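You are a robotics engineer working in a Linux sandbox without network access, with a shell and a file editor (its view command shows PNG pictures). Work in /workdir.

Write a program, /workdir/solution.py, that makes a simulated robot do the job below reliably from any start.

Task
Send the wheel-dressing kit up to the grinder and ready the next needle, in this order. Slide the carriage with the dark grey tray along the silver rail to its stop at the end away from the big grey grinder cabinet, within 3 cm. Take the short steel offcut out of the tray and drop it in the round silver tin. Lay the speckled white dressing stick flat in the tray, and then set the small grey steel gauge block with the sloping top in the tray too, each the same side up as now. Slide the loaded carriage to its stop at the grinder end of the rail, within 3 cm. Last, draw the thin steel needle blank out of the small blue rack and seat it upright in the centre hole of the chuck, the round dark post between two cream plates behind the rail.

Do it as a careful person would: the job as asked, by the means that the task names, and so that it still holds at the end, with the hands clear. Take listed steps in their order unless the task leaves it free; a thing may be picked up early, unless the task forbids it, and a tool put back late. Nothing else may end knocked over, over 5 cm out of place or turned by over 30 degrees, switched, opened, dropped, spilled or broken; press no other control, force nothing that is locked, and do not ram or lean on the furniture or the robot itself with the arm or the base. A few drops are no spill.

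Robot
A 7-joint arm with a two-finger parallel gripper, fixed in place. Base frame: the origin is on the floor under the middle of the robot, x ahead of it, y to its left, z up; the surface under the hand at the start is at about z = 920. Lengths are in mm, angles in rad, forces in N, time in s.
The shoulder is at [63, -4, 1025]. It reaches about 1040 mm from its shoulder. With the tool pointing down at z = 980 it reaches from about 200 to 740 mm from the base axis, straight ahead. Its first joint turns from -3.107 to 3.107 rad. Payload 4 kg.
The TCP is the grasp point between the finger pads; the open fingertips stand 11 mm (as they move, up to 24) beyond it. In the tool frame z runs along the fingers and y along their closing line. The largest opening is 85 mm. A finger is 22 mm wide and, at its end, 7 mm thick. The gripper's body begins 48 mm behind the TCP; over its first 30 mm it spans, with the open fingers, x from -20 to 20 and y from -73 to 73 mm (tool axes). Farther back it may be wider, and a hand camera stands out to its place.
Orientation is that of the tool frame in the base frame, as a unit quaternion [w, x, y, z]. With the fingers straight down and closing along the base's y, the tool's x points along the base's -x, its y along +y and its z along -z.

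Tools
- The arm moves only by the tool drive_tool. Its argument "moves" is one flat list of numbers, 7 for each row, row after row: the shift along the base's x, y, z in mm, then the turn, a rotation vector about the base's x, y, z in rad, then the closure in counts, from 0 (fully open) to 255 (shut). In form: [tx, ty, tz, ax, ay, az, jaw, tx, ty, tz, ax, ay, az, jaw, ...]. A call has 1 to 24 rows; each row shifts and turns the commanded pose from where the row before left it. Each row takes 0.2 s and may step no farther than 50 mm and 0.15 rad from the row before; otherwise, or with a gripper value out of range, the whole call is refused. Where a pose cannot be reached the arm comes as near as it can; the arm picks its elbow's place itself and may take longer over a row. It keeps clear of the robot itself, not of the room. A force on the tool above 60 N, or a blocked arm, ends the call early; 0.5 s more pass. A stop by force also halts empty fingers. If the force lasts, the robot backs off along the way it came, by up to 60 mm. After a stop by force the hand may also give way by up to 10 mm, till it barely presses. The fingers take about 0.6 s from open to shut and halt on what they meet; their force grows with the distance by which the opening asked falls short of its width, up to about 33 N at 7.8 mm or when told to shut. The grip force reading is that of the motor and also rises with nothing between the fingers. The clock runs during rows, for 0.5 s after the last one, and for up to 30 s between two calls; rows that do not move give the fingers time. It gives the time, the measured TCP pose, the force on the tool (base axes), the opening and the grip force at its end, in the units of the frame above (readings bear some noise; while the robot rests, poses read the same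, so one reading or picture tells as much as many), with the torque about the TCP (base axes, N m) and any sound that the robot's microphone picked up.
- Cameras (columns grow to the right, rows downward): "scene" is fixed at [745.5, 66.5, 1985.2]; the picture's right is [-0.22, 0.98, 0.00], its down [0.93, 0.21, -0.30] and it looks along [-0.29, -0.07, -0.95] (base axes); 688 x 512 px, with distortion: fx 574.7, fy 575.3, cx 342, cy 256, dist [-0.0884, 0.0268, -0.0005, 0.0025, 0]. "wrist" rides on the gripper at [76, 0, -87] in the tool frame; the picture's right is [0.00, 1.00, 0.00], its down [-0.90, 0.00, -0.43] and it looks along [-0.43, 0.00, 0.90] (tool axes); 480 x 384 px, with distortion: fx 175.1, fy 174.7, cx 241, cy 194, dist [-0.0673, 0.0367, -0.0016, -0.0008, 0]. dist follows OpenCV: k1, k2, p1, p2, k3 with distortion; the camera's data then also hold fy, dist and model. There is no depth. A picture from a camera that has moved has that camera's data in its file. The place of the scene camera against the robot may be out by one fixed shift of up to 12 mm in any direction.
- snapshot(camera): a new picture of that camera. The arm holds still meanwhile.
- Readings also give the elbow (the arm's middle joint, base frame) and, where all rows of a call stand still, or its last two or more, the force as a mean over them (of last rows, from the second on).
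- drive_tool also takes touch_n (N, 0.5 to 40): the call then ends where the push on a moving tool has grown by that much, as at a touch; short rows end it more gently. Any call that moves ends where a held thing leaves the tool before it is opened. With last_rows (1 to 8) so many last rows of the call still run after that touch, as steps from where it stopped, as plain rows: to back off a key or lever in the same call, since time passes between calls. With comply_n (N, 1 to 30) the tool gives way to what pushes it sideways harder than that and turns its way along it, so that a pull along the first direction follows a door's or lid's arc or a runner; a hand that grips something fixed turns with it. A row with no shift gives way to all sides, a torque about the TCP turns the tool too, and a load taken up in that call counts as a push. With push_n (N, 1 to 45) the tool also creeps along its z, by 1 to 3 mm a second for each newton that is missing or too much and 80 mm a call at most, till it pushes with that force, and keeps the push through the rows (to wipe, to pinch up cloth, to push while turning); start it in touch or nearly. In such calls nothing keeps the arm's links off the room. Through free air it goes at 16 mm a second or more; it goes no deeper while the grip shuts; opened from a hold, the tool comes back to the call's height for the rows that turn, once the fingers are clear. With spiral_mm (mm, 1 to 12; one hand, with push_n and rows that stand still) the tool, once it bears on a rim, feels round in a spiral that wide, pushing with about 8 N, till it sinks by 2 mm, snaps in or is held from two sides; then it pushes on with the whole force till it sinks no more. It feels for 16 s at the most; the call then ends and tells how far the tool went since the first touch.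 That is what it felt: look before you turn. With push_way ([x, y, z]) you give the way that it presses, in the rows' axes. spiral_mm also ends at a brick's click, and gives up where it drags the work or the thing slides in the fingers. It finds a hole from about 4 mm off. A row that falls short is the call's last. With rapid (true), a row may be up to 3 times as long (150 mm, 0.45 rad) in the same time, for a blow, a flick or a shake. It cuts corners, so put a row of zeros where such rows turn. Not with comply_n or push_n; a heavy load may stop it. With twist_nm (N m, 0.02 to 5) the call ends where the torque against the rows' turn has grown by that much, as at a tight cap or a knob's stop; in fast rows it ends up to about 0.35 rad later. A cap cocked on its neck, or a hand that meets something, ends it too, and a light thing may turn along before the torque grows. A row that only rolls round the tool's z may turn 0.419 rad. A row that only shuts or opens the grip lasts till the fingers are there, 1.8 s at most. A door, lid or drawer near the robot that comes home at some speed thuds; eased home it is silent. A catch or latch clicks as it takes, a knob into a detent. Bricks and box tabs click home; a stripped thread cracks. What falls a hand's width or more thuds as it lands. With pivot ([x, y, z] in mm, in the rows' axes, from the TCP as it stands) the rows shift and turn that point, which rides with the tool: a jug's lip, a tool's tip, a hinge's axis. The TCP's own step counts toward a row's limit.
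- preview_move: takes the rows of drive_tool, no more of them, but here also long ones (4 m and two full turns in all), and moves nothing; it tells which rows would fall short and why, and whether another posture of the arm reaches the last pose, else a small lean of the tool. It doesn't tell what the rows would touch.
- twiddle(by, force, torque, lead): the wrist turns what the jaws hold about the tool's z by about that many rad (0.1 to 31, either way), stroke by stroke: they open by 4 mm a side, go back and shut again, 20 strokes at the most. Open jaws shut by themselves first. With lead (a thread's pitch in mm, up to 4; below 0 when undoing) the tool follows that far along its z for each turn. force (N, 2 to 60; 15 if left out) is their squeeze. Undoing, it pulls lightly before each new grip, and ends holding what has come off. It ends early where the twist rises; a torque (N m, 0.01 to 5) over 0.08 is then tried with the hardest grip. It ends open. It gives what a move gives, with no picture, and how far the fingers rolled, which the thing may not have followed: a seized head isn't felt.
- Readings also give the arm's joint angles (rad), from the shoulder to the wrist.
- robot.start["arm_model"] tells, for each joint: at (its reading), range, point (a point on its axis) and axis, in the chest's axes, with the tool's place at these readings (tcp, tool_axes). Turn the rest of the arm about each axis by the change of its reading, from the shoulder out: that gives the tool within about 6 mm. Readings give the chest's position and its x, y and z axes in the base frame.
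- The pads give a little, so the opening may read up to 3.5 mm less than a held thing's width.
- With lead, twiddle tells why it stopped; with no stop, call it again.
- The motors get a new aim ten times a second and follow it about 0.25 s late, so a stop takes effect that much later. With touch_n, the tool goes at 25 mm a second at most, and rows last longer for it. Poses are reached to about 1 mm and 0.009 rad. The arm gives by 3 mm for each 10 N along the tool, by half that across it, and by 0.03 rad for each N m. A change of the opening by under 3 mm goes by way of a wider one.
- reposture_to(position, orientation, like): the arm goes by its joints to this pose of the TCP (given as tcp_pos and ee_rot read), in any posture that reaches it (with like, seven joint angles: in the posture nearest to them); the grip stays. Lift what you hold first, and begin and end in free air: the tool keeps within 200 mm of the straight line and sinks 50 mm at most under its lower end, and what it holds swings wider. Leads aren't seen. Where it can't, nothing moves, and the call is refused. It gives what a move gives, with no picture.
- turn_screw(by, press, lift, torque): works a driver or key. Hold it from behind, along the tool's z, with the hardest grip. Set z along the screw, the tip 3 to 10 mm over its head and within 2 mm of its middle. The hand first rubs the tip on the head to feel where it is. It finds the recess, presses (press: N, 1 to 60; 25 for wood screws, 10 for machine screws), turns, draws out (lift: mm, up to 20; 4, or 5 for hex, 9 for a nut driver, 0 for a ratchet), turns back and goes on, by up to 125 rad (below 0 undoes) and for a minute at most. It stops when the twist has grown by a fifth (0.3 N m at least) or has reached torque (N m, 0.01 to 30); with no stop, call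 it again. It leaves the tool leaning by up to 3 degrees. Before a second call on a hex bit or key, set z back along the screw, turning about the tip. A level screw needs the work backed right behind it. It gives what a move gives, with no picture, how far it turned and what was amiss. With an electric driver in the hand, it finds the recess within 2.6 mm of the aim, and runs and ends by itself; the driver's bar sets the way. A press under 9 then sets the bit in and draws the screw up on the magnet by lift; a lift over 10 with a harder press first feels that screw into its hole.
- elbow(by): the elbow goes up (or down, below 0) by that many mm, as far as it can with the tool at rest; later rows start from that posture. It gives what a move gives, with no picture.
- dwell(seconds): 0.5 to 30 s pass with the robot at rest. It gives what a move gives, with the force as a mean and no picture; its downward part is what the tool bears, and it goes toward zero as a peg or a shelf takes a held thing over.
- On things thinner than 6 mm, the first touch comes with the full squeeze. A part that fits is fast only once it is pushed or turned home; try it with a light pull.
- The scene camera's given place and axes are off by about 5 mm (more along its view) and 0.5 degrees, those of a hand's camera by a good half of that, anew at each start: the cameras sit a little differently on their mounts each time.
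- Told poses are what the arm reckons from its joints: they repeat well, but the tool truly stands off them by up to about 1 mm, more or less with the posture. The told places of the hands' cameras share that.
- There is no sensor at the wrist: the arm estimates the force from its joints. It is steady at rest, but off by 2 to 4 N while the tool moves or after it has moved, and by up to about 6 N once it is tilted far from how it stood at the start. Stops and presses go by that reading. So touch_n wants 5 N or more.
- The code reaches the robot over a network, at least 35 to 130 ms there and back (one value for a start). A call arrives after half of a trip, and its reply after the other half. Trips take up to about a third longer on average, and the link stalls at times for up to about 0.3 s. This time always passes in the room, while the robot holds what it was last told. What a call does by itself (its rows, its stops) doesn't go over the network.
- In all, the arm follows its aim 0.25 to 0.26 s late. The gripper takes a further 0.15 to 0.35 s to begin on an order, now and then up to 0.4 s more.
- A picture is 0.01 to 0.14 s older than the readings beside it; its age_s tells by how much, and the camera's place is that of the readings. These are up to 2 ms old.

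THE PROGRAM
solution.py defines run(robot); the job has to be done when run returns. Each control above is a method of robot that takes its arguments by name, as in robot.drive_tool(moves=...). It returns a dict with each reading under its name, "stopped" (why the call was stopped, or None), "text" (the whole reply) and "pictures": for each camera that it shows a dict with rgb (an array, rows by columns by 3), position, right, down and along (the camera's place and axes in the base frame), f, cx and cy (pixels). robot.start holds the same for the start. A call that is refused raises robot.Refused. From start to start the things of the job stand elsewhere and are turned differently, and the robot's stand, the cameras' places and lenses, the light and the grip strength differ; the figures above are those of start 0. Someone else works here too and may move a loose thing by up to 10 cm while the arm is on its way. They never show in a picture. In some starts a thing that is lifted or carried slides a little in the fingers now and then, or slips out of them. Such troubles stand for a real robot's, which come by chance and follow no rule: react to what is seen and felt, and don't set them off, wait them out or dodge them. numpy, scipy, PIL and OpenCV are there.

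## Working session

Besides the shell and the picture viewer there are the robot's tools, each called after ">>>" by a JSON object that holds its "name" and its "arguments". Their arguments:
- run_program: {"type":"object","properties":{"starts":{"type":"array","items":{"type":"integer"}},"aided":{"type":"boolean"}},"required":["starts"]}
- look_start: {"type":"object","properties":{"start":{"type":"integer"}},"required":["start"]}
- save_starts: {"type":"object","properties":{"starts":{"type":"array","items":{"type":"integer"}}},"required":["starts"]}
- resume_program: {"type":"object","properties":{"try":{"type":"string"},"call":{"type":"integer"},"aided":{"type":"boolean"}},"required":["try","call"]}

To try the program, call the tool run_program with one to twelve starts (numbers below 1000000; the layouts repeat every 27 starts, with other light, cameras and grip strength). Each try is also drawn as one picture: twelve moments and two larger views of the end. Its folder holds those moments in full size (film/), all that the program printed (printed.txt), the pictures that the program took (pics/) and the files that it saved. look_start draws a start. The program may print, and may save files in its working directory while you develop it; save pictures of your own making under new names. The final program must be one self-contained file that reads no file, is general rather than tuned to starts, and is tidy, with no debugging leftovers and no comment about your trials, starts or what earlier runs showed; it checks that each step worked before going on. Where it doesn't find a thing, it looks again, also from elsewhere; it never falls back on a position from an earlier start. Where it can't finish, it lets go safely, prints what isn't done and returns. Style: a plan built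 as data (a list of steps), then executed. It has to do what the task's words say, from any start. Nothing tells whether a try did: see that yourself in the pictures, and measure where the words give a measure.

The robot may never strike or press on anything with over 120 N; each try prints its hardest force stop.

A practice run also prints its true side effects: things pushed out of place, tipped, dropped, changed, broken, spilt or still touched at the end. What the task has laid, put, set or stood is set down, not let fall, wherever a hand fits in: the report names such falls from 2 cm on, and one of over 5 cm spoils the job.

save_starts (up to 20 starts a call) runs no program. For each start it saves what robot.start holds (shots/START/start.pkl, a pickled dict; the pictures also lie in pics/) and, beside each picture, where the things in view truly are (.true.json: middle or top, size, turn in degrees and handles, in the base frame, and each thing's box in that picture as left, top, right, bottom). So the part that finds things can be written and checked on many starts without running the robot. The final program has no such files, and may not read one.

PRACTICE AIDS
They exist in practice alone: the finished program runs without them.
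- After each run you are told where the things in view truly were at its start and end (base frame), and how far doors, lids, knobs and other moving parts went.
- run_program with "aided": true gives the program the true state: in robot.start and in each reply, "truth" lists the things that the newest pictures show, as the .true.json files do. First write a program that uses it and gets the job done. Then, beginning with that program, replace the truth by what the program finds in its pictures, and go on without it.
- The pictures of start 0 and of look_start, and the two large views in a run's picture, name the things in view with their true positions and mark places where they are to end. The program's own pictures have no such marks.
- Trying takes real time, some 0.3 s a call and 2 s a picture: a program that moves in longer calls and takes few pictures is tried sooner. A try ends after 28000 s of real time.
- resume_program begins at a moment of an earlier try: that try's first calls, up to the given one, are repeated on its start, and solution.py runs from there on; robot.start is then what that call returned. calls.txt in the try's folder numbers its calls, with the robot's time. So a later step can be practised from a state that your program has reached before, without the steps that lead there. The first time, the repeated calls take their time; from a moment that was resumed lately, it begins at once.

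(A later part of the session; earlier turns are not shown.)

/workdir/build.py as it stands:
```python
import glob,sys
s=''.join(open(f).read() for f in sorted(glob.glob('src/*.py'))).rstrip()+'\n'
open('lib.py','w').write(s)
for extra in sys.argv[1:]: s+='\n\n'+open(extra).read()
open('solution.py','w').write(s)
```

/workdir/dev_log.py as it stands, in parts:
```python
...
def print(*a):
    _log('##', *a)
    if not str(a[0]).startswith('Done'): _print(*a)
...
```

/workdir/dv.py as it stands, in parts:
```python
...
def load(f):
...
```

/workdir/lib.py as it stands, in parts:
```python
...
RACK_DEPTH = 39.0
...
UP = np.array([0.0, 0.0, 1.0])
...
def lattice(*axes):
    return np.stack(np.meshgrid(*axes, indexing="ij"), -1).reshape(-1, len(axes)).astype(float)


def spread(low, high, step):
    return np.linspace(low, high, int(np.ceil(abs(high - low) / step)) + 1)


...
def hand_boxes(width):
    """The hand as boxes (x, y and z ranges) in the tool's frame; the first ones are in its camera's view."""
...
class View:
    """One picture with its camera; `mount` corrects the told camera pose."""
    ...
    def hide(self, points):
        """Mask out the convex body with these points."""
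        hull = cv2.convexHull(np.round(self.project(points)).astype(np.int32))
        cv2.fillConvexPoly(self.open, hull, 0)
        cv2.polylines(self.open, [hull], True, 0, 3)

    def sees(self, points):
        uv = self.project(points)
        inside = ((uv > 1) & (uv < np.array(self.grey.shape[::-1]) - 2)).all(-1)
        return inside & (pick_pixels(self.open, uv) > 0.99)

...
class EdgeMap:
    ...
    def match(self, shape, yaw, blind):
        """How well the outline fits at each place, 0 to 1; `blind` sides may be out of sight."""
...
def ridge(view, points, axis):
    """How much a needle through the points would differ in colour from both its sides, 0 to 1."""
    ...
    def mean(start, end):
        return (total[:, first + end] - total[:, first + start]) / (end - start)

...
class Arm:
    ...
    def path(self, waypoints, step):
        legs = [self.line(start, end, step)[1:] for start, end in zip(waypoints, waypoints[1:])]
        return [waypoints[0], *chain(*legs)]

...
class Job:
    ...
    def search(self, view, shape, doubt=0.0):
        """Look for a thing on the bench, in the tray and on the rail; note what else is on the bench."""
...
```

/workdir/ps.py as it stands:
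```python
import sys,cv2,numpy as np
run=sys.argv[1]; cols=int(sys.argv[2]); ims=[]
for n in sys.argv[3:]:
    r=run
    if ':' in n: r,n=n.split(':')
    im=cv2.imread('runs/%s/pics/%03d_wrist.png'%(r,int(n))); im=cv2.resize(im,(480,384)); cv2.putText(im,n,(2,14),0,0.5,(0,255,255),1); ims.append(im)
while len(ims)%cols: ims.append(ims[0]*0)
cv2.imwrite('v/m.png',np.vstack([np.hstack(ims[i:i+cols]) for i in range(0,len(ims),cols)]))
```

View /workdir/v/m.png

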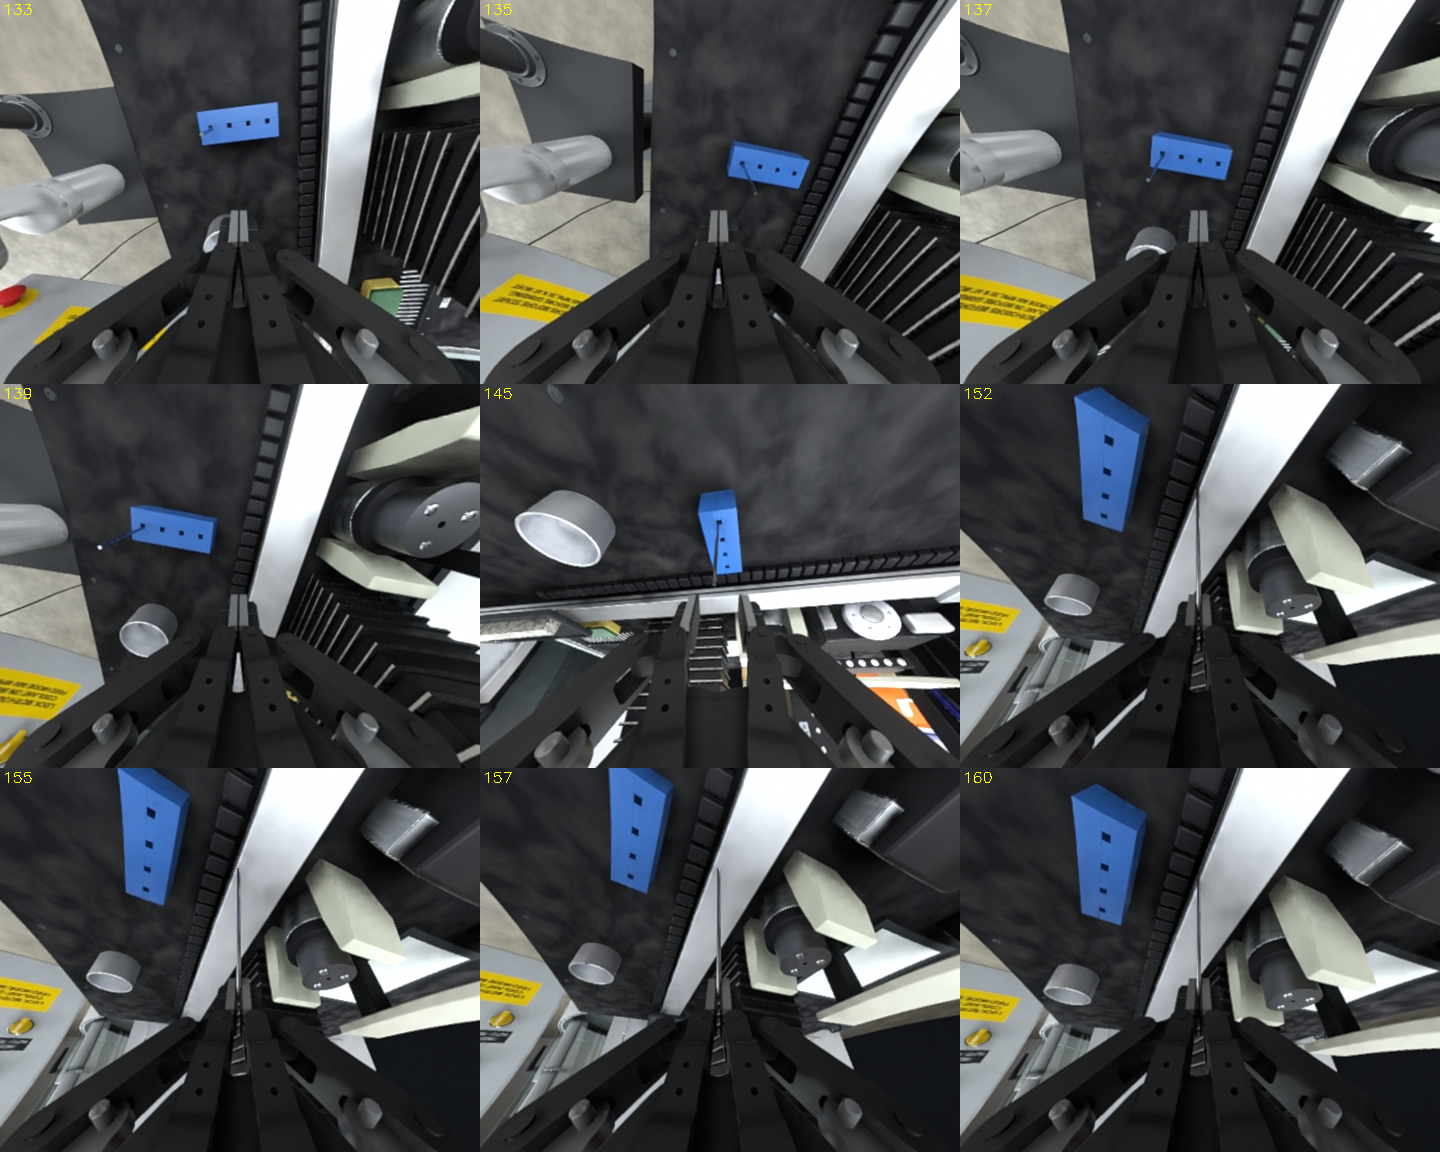

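```bash
cd /workdir && cat > solution.py <<'E'
def run(robot):
    s=robot.start
    print(s['tcp_pos'],s['ee_rot'],s['ft_force'],s['width'],s['stopped'])
    for c in ('wrist','scene'):
        o=robot.snapshot(camera=c)
        for t in o['truth']:
            if t['name'] in('needle blank','blue needle rack'): print(t)
E
```

```text
(no output)
```

>>> {"name": "resume_program", "arguments": {"try": "039_start2003", "call": 122, "aided": true}}

```text
start 2003: the program ran to its end; ended at 287 s after 2 calls; force stops 0; side effects: blank is still touched; picture: runs/040_start2003/film.png
truly, at the start (base frame, mm): shuttle carriage middle [583.0, -100.0, 978.0], slid to 250.0 (shut 0.0, open 600.0); steel offcut middle [580.0, -120.0, 986.0], turned 0.0 degrees; scrap tin middle [400.0, -89.0, 945.0], turned -78.0 degrees; white dressing stick middle [496.0, 375.0, 932.0], turned 99.0 degrees; shuttle tray top [581.0, -100.0, 984.0], turned -90.0 degrees; angle gauge block middle [363.0, 308.0, 932.0], turned -178.0 degrees; needle blank middle [406.0, 98.0, 986.0], turned -90.0 degrees; index chuck bore top [685.0, 167.0, 1000.0], turned -90.0 degrees; start button middle [163.0, -378.0, 1220.0], slid to -0.0 (shut 0.0, open 4.0); speed switch middle [165.0, -373.0, 1100.0], turned to 0.0 degrees (shut 0.0, open 90.0); mode switch middle [165.0, -373.0, 1000.0], turned to 0.0 degrees (shut 0.0, open 90.0); coolant switch middle [66.0, -336.0, 1100.0], turned to 0.0 degrees (shut 0.0, open 90.0); needle pallet middle [710.0, -21.0, 1176.0], turned -91.0 degrees; needle pallet middle [711.0, -22.0, 1196.0], turned -90.0 degrees; needle pallet middle [711.0, -23.0, 1155.0], turned -90.0 degrees; sponge middle [712.0, -300.0, 936.0]
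truly, at the end (base frame, mm): shuttle carriage middle [583.0, -350.0, 978.0], slid to -0.0 (shut 0.0, open 600.0); steel offcut middle [403.0, -89.0, 927.0], turned -90.0 degrees; scrap tin middle [400.0, -89.0, 945.0], turned -78.0 degrees; white dressing stick middle [560.0, -327.0, 996.0], turned 90.0 degrees; shuttle tray top [581.0, -350.0, 984.0], turned -90.0 degrees; angle gauge block middle [591.0, -429.0, 996.0], turned 90.0 degrees; needle blank middle [403.0, 101.0, 986.0], turned -90.0 degrees; index chuck bore top [685.0, 167.0, 1000.0], turned -90.0 degrees; blue needle rack middle [440.0, 100.0, 942.0], turned 0.0 degrees; index chuck middle [685.0, 167.0, 1006.0], turned to 0.0 degrees (shut 0.0, open 240.0); needle pallet middle [710.0, -21.0, 1053.0], turned -91.0 degrees; needle pallet middle [711.0, -22.0, 1073.0], turned -90.0 degrees; needle pallet middle [711.0, -23.0, 1033.0], turned -90.0 degrees; needle pallet middle [710.0, -22.0, 1012.0], turned -90.0 degrees; needle pallet middle [710.0, -23.0, 1094.0], turned -90.0 degrees; needle pallet middle [711.0, -21.0, 992.0], turned -91.0 degrees
truly, parts that move: shuttle carriage slides from 0 (shut) to 600 (open) mm: 250 at the start, -0 to 600 on the way, -0 at the end; start button slides from 0 (shut) to 4 (open) mm: -0 at the start, -0 to -0 on the way, -0 at the end; speed switch turns from 0 (shut) to 90 (open) degrees: 0 at the start, 0 to 0 on the way, 0 at the end; mode switch turns from 0 (shut) to 90 (open) degrees: 0 at the start, 0 to 0 on the way, 0 at the end; coolant switch turns from 0 (shut) to 90 (open) degrees: 0 at the start, 0 to 0 on the way, 0 at the end; index chuck turns from 0 (shut) to 240 (open) degrees: 0 at the start, 0 to 0 on the way, 0 at the end; white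 index wheel turns from 0 (shut) to 240 (open) degrees: 0 at the start, 0 to 0 on the way, 0 at the end
[406.6, 100.1, 1052.0] [0.223, 0.079, 0.972, -0.017] [1.2, 0.0, -2.0] 4.8 None
{'name': 'needle blank', 'centre': [403.0, 101.0, 986.0], 'size': [3.0, 3.0, 120.0], 'yaw': -90.0, 'tilt': 0, 'foot_top_z': [926.0, 1046.0]}
{'name': 'blue needle rack', 'centre': [440.0, 100.0, 942.0], 'size': [100.0, 40.0, 45.0], 'yaw': 0.0, 'tilt': 0, 'foot_top_z': [920.0, 965.0]}
{'name': 'needle blank', 'centre': [403.0, 101.0, 986.0], 'size': [3.0, 3.0, 120.0], 'yaw': -90.0, 'tilt': 0, 'foot_top_z': [926.0, 1046.0]}
{'name': 'blue needle rack', 'centre': [440.0, 100.0, 942.0], 'size': [100.0, 40.0, 45.0], 'yaw': 0.0, 'tilt': 0, 'foot_top_z': [920.0, 965.0]}
```

```bash
cd /workdir && python3 build.py; python3 - <<'E'
import json,glob
for f in sorted(glob.glob('runs/039_start2006/pics/*_wrist.json'))[36:62]:
    d=json.load(open(f)); print(f[-14:-11], d['position'], end='; ')
E
echo; head -20 runs/039_start2002/calls.txt | tr '\n' ';'; ls runs/039_start2002/pics | grep png | head -20 | tr '\n' ' '
```

```text
188 [536.8, 269.6, 1229.0]; 190 [621.4, 349.5, 1225.8]; 192 [596.0, 309.3, 1227.7]; 195 [537.0, 269.3, 1229.2]; 197 [620.7, 349.1, 1225.7]; 200 [446.1, 151.7, 1195.0]; 202 [369.8, 206.1, 1181.5]; 204 [445.4, 206.9, 1180.3]; 206 [518.4, 207.1, 1180.8]; 208 [443.1, 151.4, 1196.3]; 210 [369.4, 236.4, 1181.2]; 212 [444.8, 236.0, 1181.3]; 214 [519.8, 236.4, 1181.6]; 216 [455.5, 219.3, 1187.8]; 219 [456.5, 360.5, 1187.0]; 221 [456.4, 77.9, 1187.4]; 223 [433.1, 70.8, 1166.3]; 225 [433.0, 126.7, 1165.8]; 227 [434.4, 180.7, 1166.3]; 229 [458.4, 498.7, 1187.2]; 233 [564.7, 417.3, 1166.9]; 235 [621.3, 422.8, 1170.9]; 237 [674.7, 427.9, 1171.2]; 240 [456.4, -61.2, 1187.2]; 242 [456.0, 639.3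, 1205.1]; 245 [350.0, 677.7, 1178.1]; 
1 2.0 s elbow;2 3.2 s drive_tool;3 8.8 s reposture_to;4 8.9 s snapshot;5 9.0 s snapshot;6 12.2 s drive_tool;7 12.3 s snapshot;8 15.4 s drive_tool;9 16.2 s elbow;10 16.3 s snapshot;11 17.6 s drive_tool;12 18.5 s elbow;13 19.4 s drive_tool;14 26.4 s reposture_to;15 26.5 s snapshot;16 30.4 s drive_tool;17 30.4 s snapshot;18 33.3 s drive_tool;19 33.4 s snapshot;20 36.1 s drive_tool;000_scene.png 000_wrist.png 005_wrist.png 006_scene.png 008_wrist.png 012_wrist.png 018_scene.png 020_wrist.png 023_wrist.png 025_wrist.png 028_wrist.png 031_wrist.png 044_wrist.png 047_wrist.png 051_wrist.png 056_wrist.png 071_wrist.png 073_wrist.png 076_wrist.png 078_wrist.png 
```

```bash
cd /workdir && python3 - <<'E'
import json,glob
for f in sorted(glob.glob('runs/039_start2006/pics/*_wrist.json'))[30:39]:
    d=json.load(open(f)); print(f[-14:-11], d['position'], end='; ')
print()
for f in sorted(glob.glob('runs/039_start2002/pics/*_wrist.json'))[:9]:
    d=json.load(open(f)); print(f[-14:-11], d['position'], d['along'])
E
python3 ps.py 039_start2006 3 185 188 190 && python3 -c "
import cv2,numpy as np
im=cv2.imread('v/m.png'); c=np.hstack([im[40:200,480*i+230:480*i+390] for i in range(3)]); cv2.imwrite('v/m.png',np.vstack([im,cv2.resize(c,None,fx=3,fy=3,interpolation=cv2.INTER_CUBIC)]))"
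```

```text
157 [447.5, 206.0, 1181.2]; 159 [520.3, 205.4, 1181.8]; 164 [302.6, 153.3, 1126.1]; 172 [530.5, 338.4, 1120.8]; 176 [572.9, 231.6, 1173.1]; 186 [596.6, 308.5, 1228.1]; 188 [536.8, 269.6, 1229.0]; 190 [621.4, 349.5, 1225.8]; 192 [596.0, 309.3, 1227.7]; 
000 [292.5, 75.9, 1322.3] [0.4344, 0.0002, -0.9007]
005 [378.9, 152.2, 1276.1] [0.0055, -0.4335, -0.9011]
008 [450.5, -94.8, 1234.1] [0.0032, -0.5973, -0.802]
012 [449.9, 266.6, 1235.5] [-0.0008, -0.5998, -0.8002]
020 [451.0, -93.8, 1234.4] [-0.0073, -0.5968, -0.8023]
023 [448.4, 267.0, 1233.1] [0.0085, -0.604, -0.797]
025 [449.1, 555.0, 1255.5] [0.2022, -0.3598, -0.9109]
028 [590.3, 266.7, 1227.4] [0.3133, -0.5318, -0.7868]
031 [538.9, -182.5, 1191.2] [0.0052, -0.4288, -0.9034][ WARN:0@0.038] global loadsave.cpp:275 findDecoder imread_('runs/039_start2006/pics/185_wrist.png'): can't open/read file: check file path/integrity
Traceback (most recent call last):
  File "/workdir/ps.py", line 6, in <module>
    im=cv2.imread('runs/%s/pics/%03d_wrist.png'%(r,int(n))); im=cv2.resize(im,(480,384)); cv2.putText(im,n,(2,14),0,0.5,(0,255,255),1); ims.append(im)
                                                                ~~~~~~~~~~^^^^^^^^^^^^^^
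cv2.error: OpenCV(4.12.0) /io/opencv/modules/imgproc/src/resize.cpp:4208: error: (-215:Assertion failed) !ssize.empty() in function 'resize'
```

View /workdir/v/m.png

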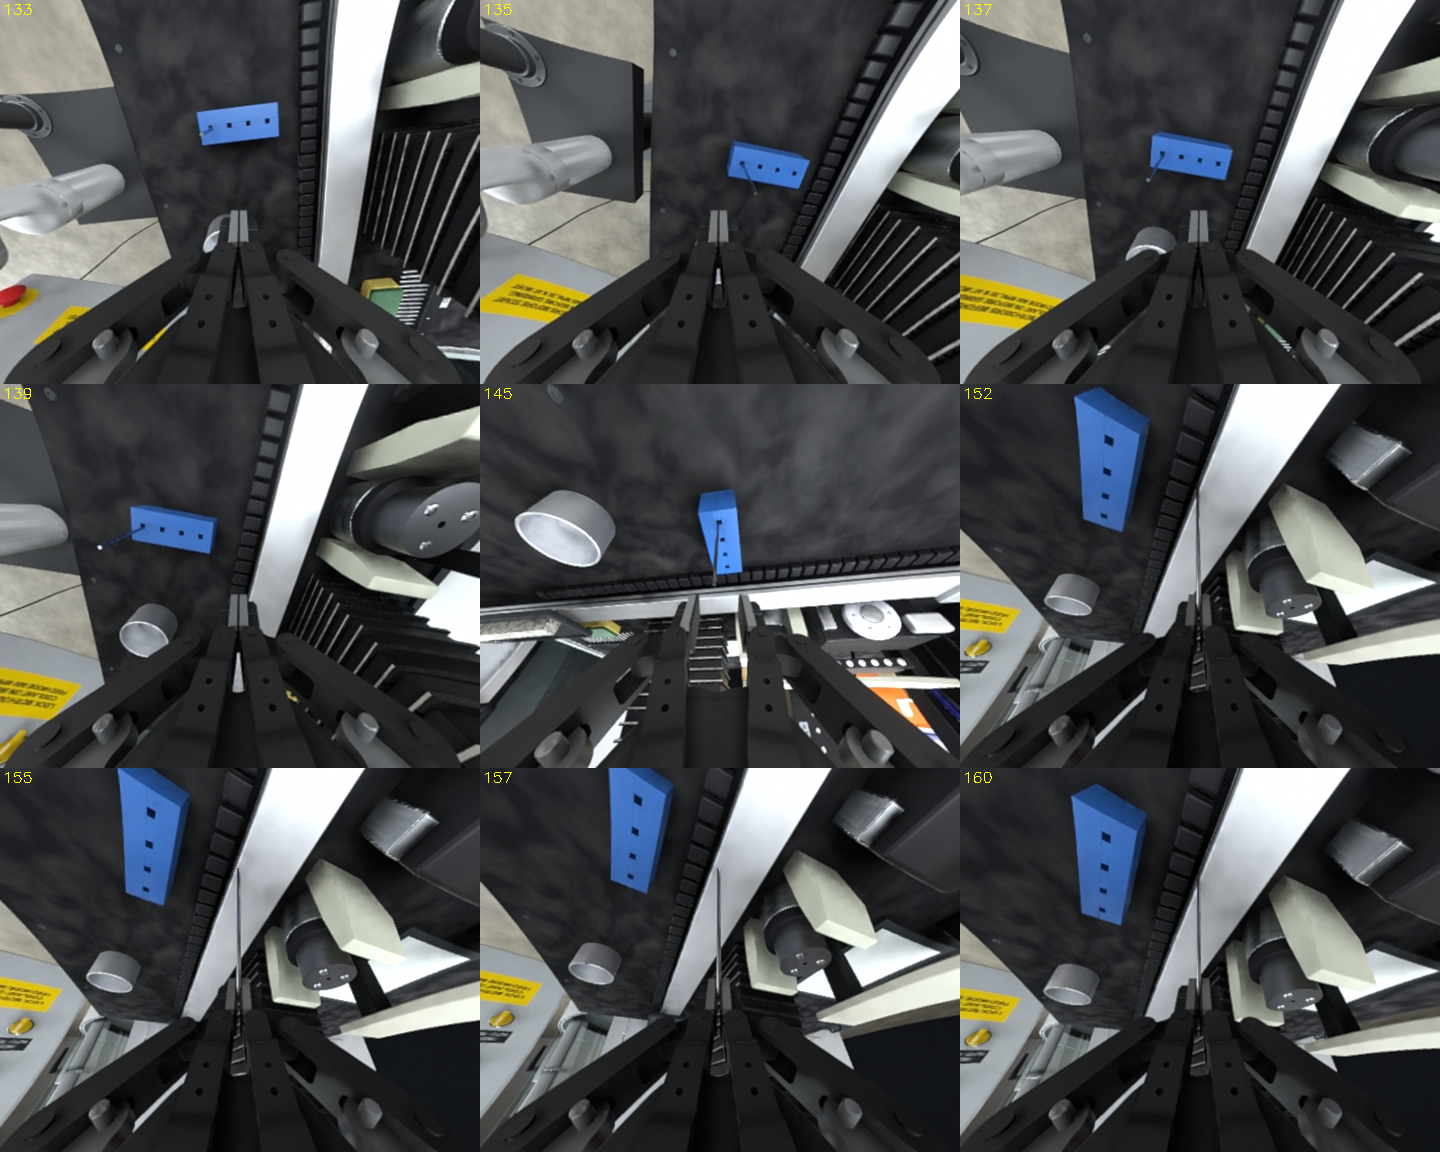

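```bash
cd /workdir && python3 ps.py 039_start2006 3 186 188 190 && cat > seat.py <<'E'
import json,glob,sys,os,cv2,numpy as np
from lib import *
def load(f):
    d=json.load(open(f)); d['rgb']=cv2.imread(f[:-4]+'png')[...,::-1]; return d
if __name__=='__main__':
    print(json.load(open('runs/039_start2006/pics/186_wrist.json')))
E
python3 seat.py; grep -h "find_upright" runs/0*/log.txt | awk '{printf "%.2f ", $2}' | tr ' ' '\n' | sort | uniq -c | tr '\n' ';' | tr -s ' '
```

```text
{'position': [596.6, 308.5, 1228.1], 'right': [0.8961, 0.4126, 0.1639], 'down': [0.2444, -0.7667, 0.5938], 'along': [0.3707, -0.492, -0.7878], 'f': 175.1, 'cx': 241.0, 'cy': 194.0, 'fy': 174.7, 'dist': [-0.0673, 0.0367, -0.0016, -0.0008, 0], 'model': 'radial', 'age_s': 0.029}
 127 0.00; 2 0.06; 1 0.07; 6 0.10; 2 0.11; 6 0.12; 23 0.13; 14 0.14; 19 0.15; 30 0.16; 35 0.17; 47 0.18; 37 0.19; 20 0.20; 8 0.21; 9 0.22; 12 0.23; 6 0.24; 1 0.25; 5 0.26; 1 0.27; 1 0.29; 3 0.30; 1 0.34; 2 0.36; 1 0.37; 2 0.38; 3 0.39; 1 0.40; 2 0.42; 3 0.43; 3 0.44; 5 0.45; 8 0.46; 9 0.47; 11 0.48; 16 0.49; 12 0.50; 13 0.51; 6 0.52; 4 0.53; 4 0.54; 5 0.55; 3 0.56; 3 0.57; 2 0.58; 1 0.59; 2 0.60; 2 0.61; 1 0.62; 3 0.63; 1 0.64; 3 0.65; 1 0.67; 1 0.68;
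```

View /workdir/v/m.png

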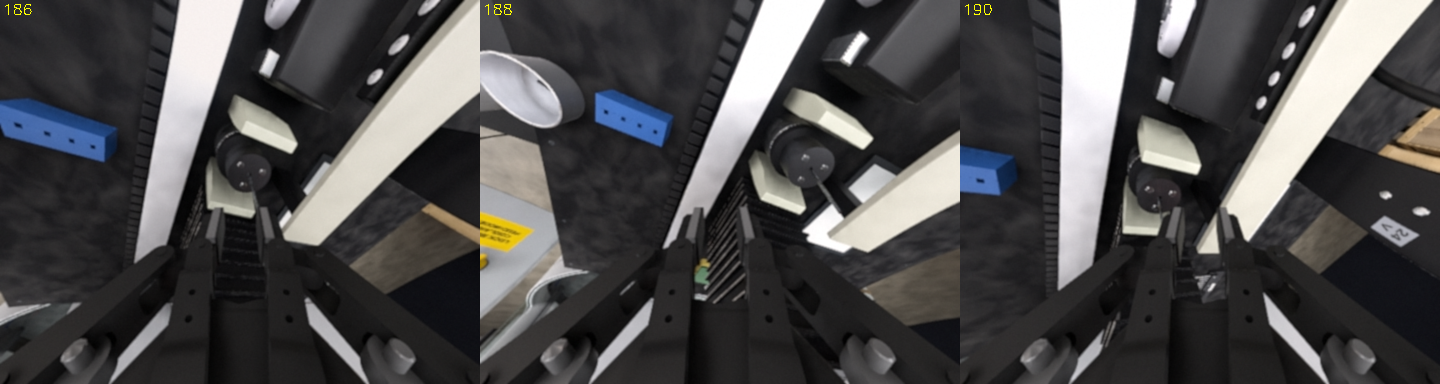

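```bash
cd /workdir && cat dv.py; cat > seat.py <<'E'
import json,glob,sys,os,cv2,pickle,re,numpy as np
from lib import *
def pv(run,n):
    d=pickle.load(open('%s/v%03d.pkl'%(run,n),'rb')); p=dict(d['pic']); p['rgb']=cv2.imdecode(p['rgb'],1)
    v=View(p,d['mount'])
    for box in hand_boxes(d['width'])[0]: v.hide(d['pos']+lattice(*[spread(*s,15) for s in box])@d['rot'].T)
    return v,d
def sets():
    for f in sorted(glob.glob('runs/0[23]*/log.txt')):
        run=os.path.dirname(f); snaps=[]; bore=None
        for l in open(f):
            m=re.match(r'(\d+) snap wrist',l)
            if m: snaps.append(int(m[1]))
            m=re.match(r'\s+find_bore \[(.*?)\]',l)
            if m: bore=np.array(m[1].split(),float)
            m=re.match(r'\s+find_upright (\S+)',l)
            if m and bore is not None:
                try: vs=[pv(run,n) for n in snaps[-3:]]
                except Exception as e: continue
                if abs(vs[0][1]['pos'][2]-1160)<3: yield run,snaps[-1],float(m[1]),vs,bore
if __name__=='__main__':
    out=[]
    for run,n,old,vs,bore in sets():
        views=[v for v,_ in vs]
        heights = np.arange(6.0, 79, 1.5)[:, None]
        leans = lattice(spread(-0.066, 0.066, 0.006), spread(-0.066, 0.066, 0.006), [0])
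        pts=(bore+leans*RACK_DEPTH/2)[:,None]+heights*(leans+UP)[:,None]
        r=np.array([ridge(v,pts,UP) for v in views]); s=np.array([v.sees(pts) for v in views])
        sc=r.sum((0,2))/np.maximum(s.sum((0,2)),49)
        out.append((round(old,2),round(sc.max(),2),run[5:],n,s.mean((1,2)).round(1)))
    out.sort(key=lambda o:o[1])
    print(len(out)); print(' '.join('%.2f/%.2f'%o[:2] for o in out))
    for o in out:
        if .22<o[1]<.47: print(o)
E
python3 seat.py
```

```text
import pickle,cv2,numpy as np
from lib import *
np.set_printoptions(precision=2,suppress=True,linewidth=200)
def load(f):
    d=pickle.load(open(f,'rb')); pic=dict(d['pic']); pic['rgb']=cv2.imdecode(pic['rgb'],1)
    v=View(pic,d['mount'] if d['cam']=='wrist' else None)
    if d['cam']=='wrist':
        for box in hand_boxes(d['width'])[0]:
            v.hide(d['pos']+lattice(*[spread(*s,15) for s in box])@d['rot'].T)
    d['view']=v
    if d['rail'] is not None: d['rail']=Frame(*d['rail'])
    return d
NAMES = {RACK:'blue needle rack',TIN:'scrap tin',STICK:'white dressing stick',BLOCK:'angle gauge block',CARDS:'banded card pack'}
def job_of(d):
    j=Job.__new__(Job); j.rail=d['rail']; j.tray=d['tray']; j.things={}
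    for sh,n in NAMES.items():
        t=d['T'].get(n)
        if t: j.things[sh]=Thing(sh,at_level(t['centre'],BENCH if t['centre'][2]<980 else TRAY_FLOOR),np.radians(t['yaw']+(90 if sh is BLOCK else 0)))
    return j
def crop(v,t,txt,r=50,k=1.5):
    im=cv2.cvtColor((255*(v.rgb/255)**0.7).astype(np.uint8),cv2.COLOR_RGB2BGR)
    for e in (-1,1): cv2.circle(im,tuple(int(a) for a in v.project(t.to_base([e*t.shape.length/2,0,t.shape.face]))),4,(0,0,255),1)
    im=cv2.resize(cv2.getRectSubPix(im,(2*r,2*r),tuple(float(a) for a in v.project(t.origin))),None,fx=k,fy=k)
    cv2.putText(im,txt,(2,11),0,0.4,(0,255,255),1); return im
def sheet(ims,cols,out='v/m.png'):
    if not ims: ims=[np.zeros((20,20,3),np.uint8)]
    while len(ims)%cols: ims.append(np.zeros_like(ims[0]))
    cv2.imwrite(out,np.vstack([np.hstack(ims[i:i+cols]) for i in range(0,len(ims),cols)]))
class _R: pass
def arm_of(d,start=0):
    r=_R(); r.start=pickle.load(open('shots/%d/start.pkl'%start,'rb')); a=Arm(r)
    a.reading=dict(r.start,tcp_pos=d['pos'],ee_rot=np.roll(Rotation.from_matrix(d['rot']).as_quat(),1),width=d['width']); return a
96
0.11/0.15 0.14/0.15 0.14/0.15 0.14/0.16 0.15/0.16 0.15/0.16 0.13/0.16 0.15/0.16 0.17/0.17 0.17/0.17 0.16/0.17 0.15/0.17 0.12/0.17 0.13/0.17 0.17/0.17 0.18/0.18 0.13/0.18 0.18/0.18 0.18/0.18 0.14/0.18 0.19/0.19 0.15/0.19 0.19/0.19 0.16/0.19 0.19/0.19 0.17/0.19 0.17/0.19 0.17/0.19 0.17/0.19 0.14/0.19 0.15/0.19 0.17/0.20 0.16/0.20 0.16/0.20 0.17/0.20 0.15/0.20 0.18/0.20 0.16/0.21 0.18/0.21 0.17/0.21 0.21/0.21 0.17/0.22 0.19/0.22 0.19/0.22 0.19/0.22 0.19/0.22 0.18/0.23 0.16/0.23 0.18/0.23 0.17/0.23 0.19/0.23 0.20/0.23 0.21/0.23 0.19/0.23 0.18/0.24 0.18/0.24 0.36/0.47 0.38/0.48 0.37/0.48 0.39/0.49 0.45/0.55 0.44/0.55 0.42/0.56 0.57/0.57 0.57/0.57 0.48/0.57 0.49/0.61 0.63/0.63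 0.56/0.63 0.63/0.63 0.63/0.63 0.46/0.64 0.64/0.64 0.65/0.65 0.53/0.65 0.65/0.65 0.65/0.65 0.51/0.66 0.50/0.66 0.51/0.67 0.52/0.67 0.52/0.67 0.55/0.67 0.55/0.67 0.68/0.68 0.53/0.68 0.51/0.68 0.60/0.68 0.58/0.69 0.54/0.70 0.54/0.70 0.55/0.71 0.59/0.71 0.55/0.72 0.56/0.72 0.60/0.74
(0.18, np.float64(0.23), '024_start32', 41, array([1. , 1. , 0.3]))
(0.16, np.float64(0.23), '024_start33', 40, array([1. , 1. , 0.3]))
(0.18, np.float64(0.23), '024_start39', 38, array([1. , 1. , 0.4]))
(0.17, np.float64(0.23), '028_start63', 85, array([1. , 1. , 0.3]))
(0.19, np.float64(0.23), '031_start79', 215, array([0.8, 1. , 0.8]))
(0.2, np.float64(0.23), '031_start79', 313, array([0.8, 1. , 0.8]))
(0.21, np.float64(0.23), '034_start86', 165, array([1. , 1. , 0.5]))
(0.19, np.float64(0.23), '034_start87', 39, array([1. , 1. , 0.6]))
(0.18, np.float64(0.24), '024_start41', 39, array([0.9, 1. , 0.3]))
(0.18, np.float64(0.24), '036_start92', 104, array([1. , 1. , 0.4]))
```

```bash
cd /workdir && python3 - <<'E'
import glob,re,numpy as np
for f in sorted(glob.glob('runs/0*/log.txt')):
    L=open(f).read().splitlines()
    if not any('close_on_needle' in l for l in L): continue
    i=next(i for i,l in enumerate(L) if 'close_on_needle' in l)
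    g=lambda l: np.array(re.search(r'tip \[(.*?)\]',l)[1].split(),float)
    t0=g(L[i]); s=''
    w=[re.search(r' w (\S+)',l)[1] for l in L[i-1:i+4] if ' w ' in l]
    for l in L[i:]:
        if 'sight_tip' in l: s=(g(l)-t0).round(0); break
        if l.startswith('##'): s=l[30:]; break
    if isinstance(s,str) or np.abs(s).max()>2 or np.ptp(np.float32(w))>0.6: print(f[5:-8],w,s)
E
grep -h "slipped" -B3 runs/02[3-9]*/log.txt runs/03[01]*/log.txt | grep -o " w [0-9.]*\|the [a-z ]* slipped" | tr '\n' ' ' | sed 's/slipped/\n/g' | head -40
```

```text
017_start30 ['3.1', '3.1', '10.1', '0.0'] k: the needle slipped out of the fingers
017_start31 ['3.1', '3.1', '9.9', '0.0'] k: the needle slipped out of the fingers
017_start32 ['3.1', '3.1', '9.9', '0.0'] k: the needle slipped out of the fingers
017_start33 ['3.2', '3.2', '9.9', '0.0'] k: the needle slipped out of the fingers
017_start34 ['3.2', '3.2', '10.0', '0.0'] k: the needle slipped out of the fingers
017_start35 ['3.2', '3.2', '9.9', '0.0'] k: the needle slipped out of the fingers
017_start37 ['3.3', '3.3', '9.9', '0.0'] k: the needle slipped out of the fingers
018_start31 ['3.1', '3.1', '9.9', '0.0'] k: the needle slipped out of the fingers
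018_start32 ['3.1', '3.1', '9.9', '0.0'] k: the needle slipped out of the fingers
018_start33 ['3.2', '3.2', '9.9', '0.0'] k: the needle slipped out of the fingers
018_start34 ['3.2', '3.2', '10.0', '0.0'] k: the needle slipped out of the fingers
018_start36 ['3.2', '3.2', '9.9', '0.0'] k: the needle slipped out of the fingers
018_start38 ['3.1', '3.1', '10.0', '0.0'] k: the needle slipped out of the fingers
019_start32 ['3.1', '3.1', '9.9', '0.0'] k: the needle slipped out of the fingers
019_start33 ['3.2', '3.2', '9.9', '0.0'] k: the needle slipped out of the fingers
019_start39 ['3.3', '3.3', '10.0', '0.0'] k: the needle slipped out of the fingers
019_start40 ['3.1', '3.1', '10.1', '0.0'] k: the needle slipped out of the fingers
019_start41 ['3.2', '3.2', '9.9', '0.0'] k: the needle slipped out of the fingers
019_start42 ['3.2', '3.2', '9.9', '0.0'] k: the needle slipped out of the fingers
024_start32 ['3.1', '3.1', '9.9', '0.0'] k: the needle slipped out of the fingers
024_start33 ['3.2', '3.2', '9.9', '0.0'] k: the needle slipped out of the fingers
024_start39 ['3.3', '3.3', '10.0', '0.0'] k: the needle slipped out of the fingers
024_start40 ['3.1', '3.1', '10.1', '0.0'] k: the needle slipped out of the fingers
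024_start41 ['3.2', '3.2', '9.9', '0.0'] k: the needle slipped out of the fingers
024_start42 ['3.2', '3.2', '9.9', '0.0'] k: the needle slipped out of the fingers
024_start61 ['3.1', '3.1', '10.1', '0.0'] k: the needle slipped out of the fingers
024_start62 ['3.1', '3.1', '10.0', '0.0'] k: the needle slipped out of the fingers
028_start63 ['3.2', '3.2', '9.9', '0.0'] k: the needle slipped out of the fingers
028_start64 ['3.2', '3.2', '10.0', '0.0'] k: the needle slipped out of the fingers
028_start65 ['3.2', '3.2', '10.0', '0.0'] k: the needle slipped out of the fingers
028_start66 ['3.0', '3.0', '9.9', '0.0'] k: the needle slipped out of the fingers
028_start67 ['3.2', '3.2', '10.1', '0.0'] k: the needle slipped out of the fingers
028_start68 ['3.2', '3.2', '9.9', '0.0'] k: the needle slipped out of the fingers
031_start72 ['3.1', '3.1', '3.1', '3.1'] [ 3. -0. -1.]
031_start79 ['3.1', '3.1', '4.8', '0.0'] k: the needle slipped out of the fingers
034_start79 ['3.1', '3.1', '10.1', '0.0'] k: the needle slipped out of the fingers
034_start81 ['3.2', '3.2', '10.1', '0.0'] k: the needle slipped out of the fingers
034_start82 ['3.1', '3.1', '10.1', '0.0'] k: the needle slipped out of the fingers
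034_start83 ['3.1', '3.1', '10.0', '0.0'] k: the needle slipped out of the fingers
034_start84 ['3.2', '3.2', '10.1', '0.0'] k: the needle slipped out of the fingers
034_start85 ['3.2', '3.2', '10.1', '0.0'] k: the needle slipped out of the fingers
034_start86 ['3.2', '3.2', '10.0', '0.0'] k: the needle slipped out of the fingers
034_start87 ['3.2', '3.2', '10.0', '0.0'] k: the needle slipped out of the fingers
035_start81 ['3.2', '3.2', '3.2', '3.2'] .2/3.2 0.2/3.2
035_start84 ['3.2', '3.2', '3.2', '3.2'] 1/3.2 0.1/3.2
036_start83 ['3.1', '3.1', '10.0', '0.0'] k: the needle slipped out of the fingers
036_start86 ['3.2', '3.2', '10.0', '0.0'] k: the needle slipped out of the fingers
036_start88 ['3.1', '3.1', '9.9', '0.0'] k: the needle slipped out of the fingers
036_start90 ['3.2', '3.2', '10.0', '0.0'] k: the needle slipped out of the fingers
036_start91 ['3.0', '3.0', '9.9', '0.0'] k: the needle slipped out of the fingers
036_start92 ['3.1', '3.1', '9.9', '0.0'] k: the needle slipped out of the fingers
036_start93 ['3.2', '3.2', '10.0', '0.0'] k: the needle slipped out of the fingers
 w 4.8  w 5.3  w 0.0 the offcut 
  w 29.9  w 29.9  w 0.0 the gauge block 
  w 29.9  w 29.9  w 0.0 the gauge block 
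  w 25.2  w 25.2  w 0.0 the dressing stick 
  w 30.0  w 30.0  w 0.0 the gauge block 
  w 0.0  w 24.8  w 24.8 the needle 
  w 3.1  w 0.0 the needle 
  w 0.0  w 24.8  w 24.8 the needle 
  w 0.0  w 24.8  w 24.8 the needle 
  w 0.0  w 24.9  w 24.9 the needle 
  w 0.0  w 24.8  w 24.8 the needle 
  w 0.0  w 24.8  w 24.8 the needle 
  w 0.0  w 24.9  w 24.9 the needle 
  w 0.0  w 24.8  w 24.8 the needle 
  w 0.0  w 25.0  w 25.0 the needle 
  w 2.9  w 0.0 the needle 
  w 2.9  w 0.0 the needle 
  w 0.0  w 24.8  w 24.8 the needle 
  w 0.0  w 24.8  w 24.8 the needle 
  w 2.7  w 0.0 the needle 
  w 0.0  w 24.7  w 24.7 the needle 
  w 0.0  w 24.8  w 24.8 the needle 
  w 0.0  w 24.8  w 24.8 the needle 
  w 4.8  w 4.8  w 0.0 the offcut 
  w 4.8  w 9.9  w 0.0 the offcut 
  w 4.7  w 10.1  w 0.0 the offcut 
  w 4.8  w 10.0  w 0.0 the offcut 
  w 4.8  w 9.9  w 0.0 the offcut 
  w 4.8  w 9.6  w 0.0 the offcut 
  w 4.7  w 9.7  w 0.0 the offcut 
  w 4.8  w 10.0  w 0.0 the offcut 
  w 30.0  w 30.0  w 0.0 the gauge block 
  w 4.8  w 4.8  w 0.0 the offcut 
  w 0.0  w 24.9  w 24.9 the needle 
  w 47.7  w 30.0  w 0.0 the gauge block 
 
```

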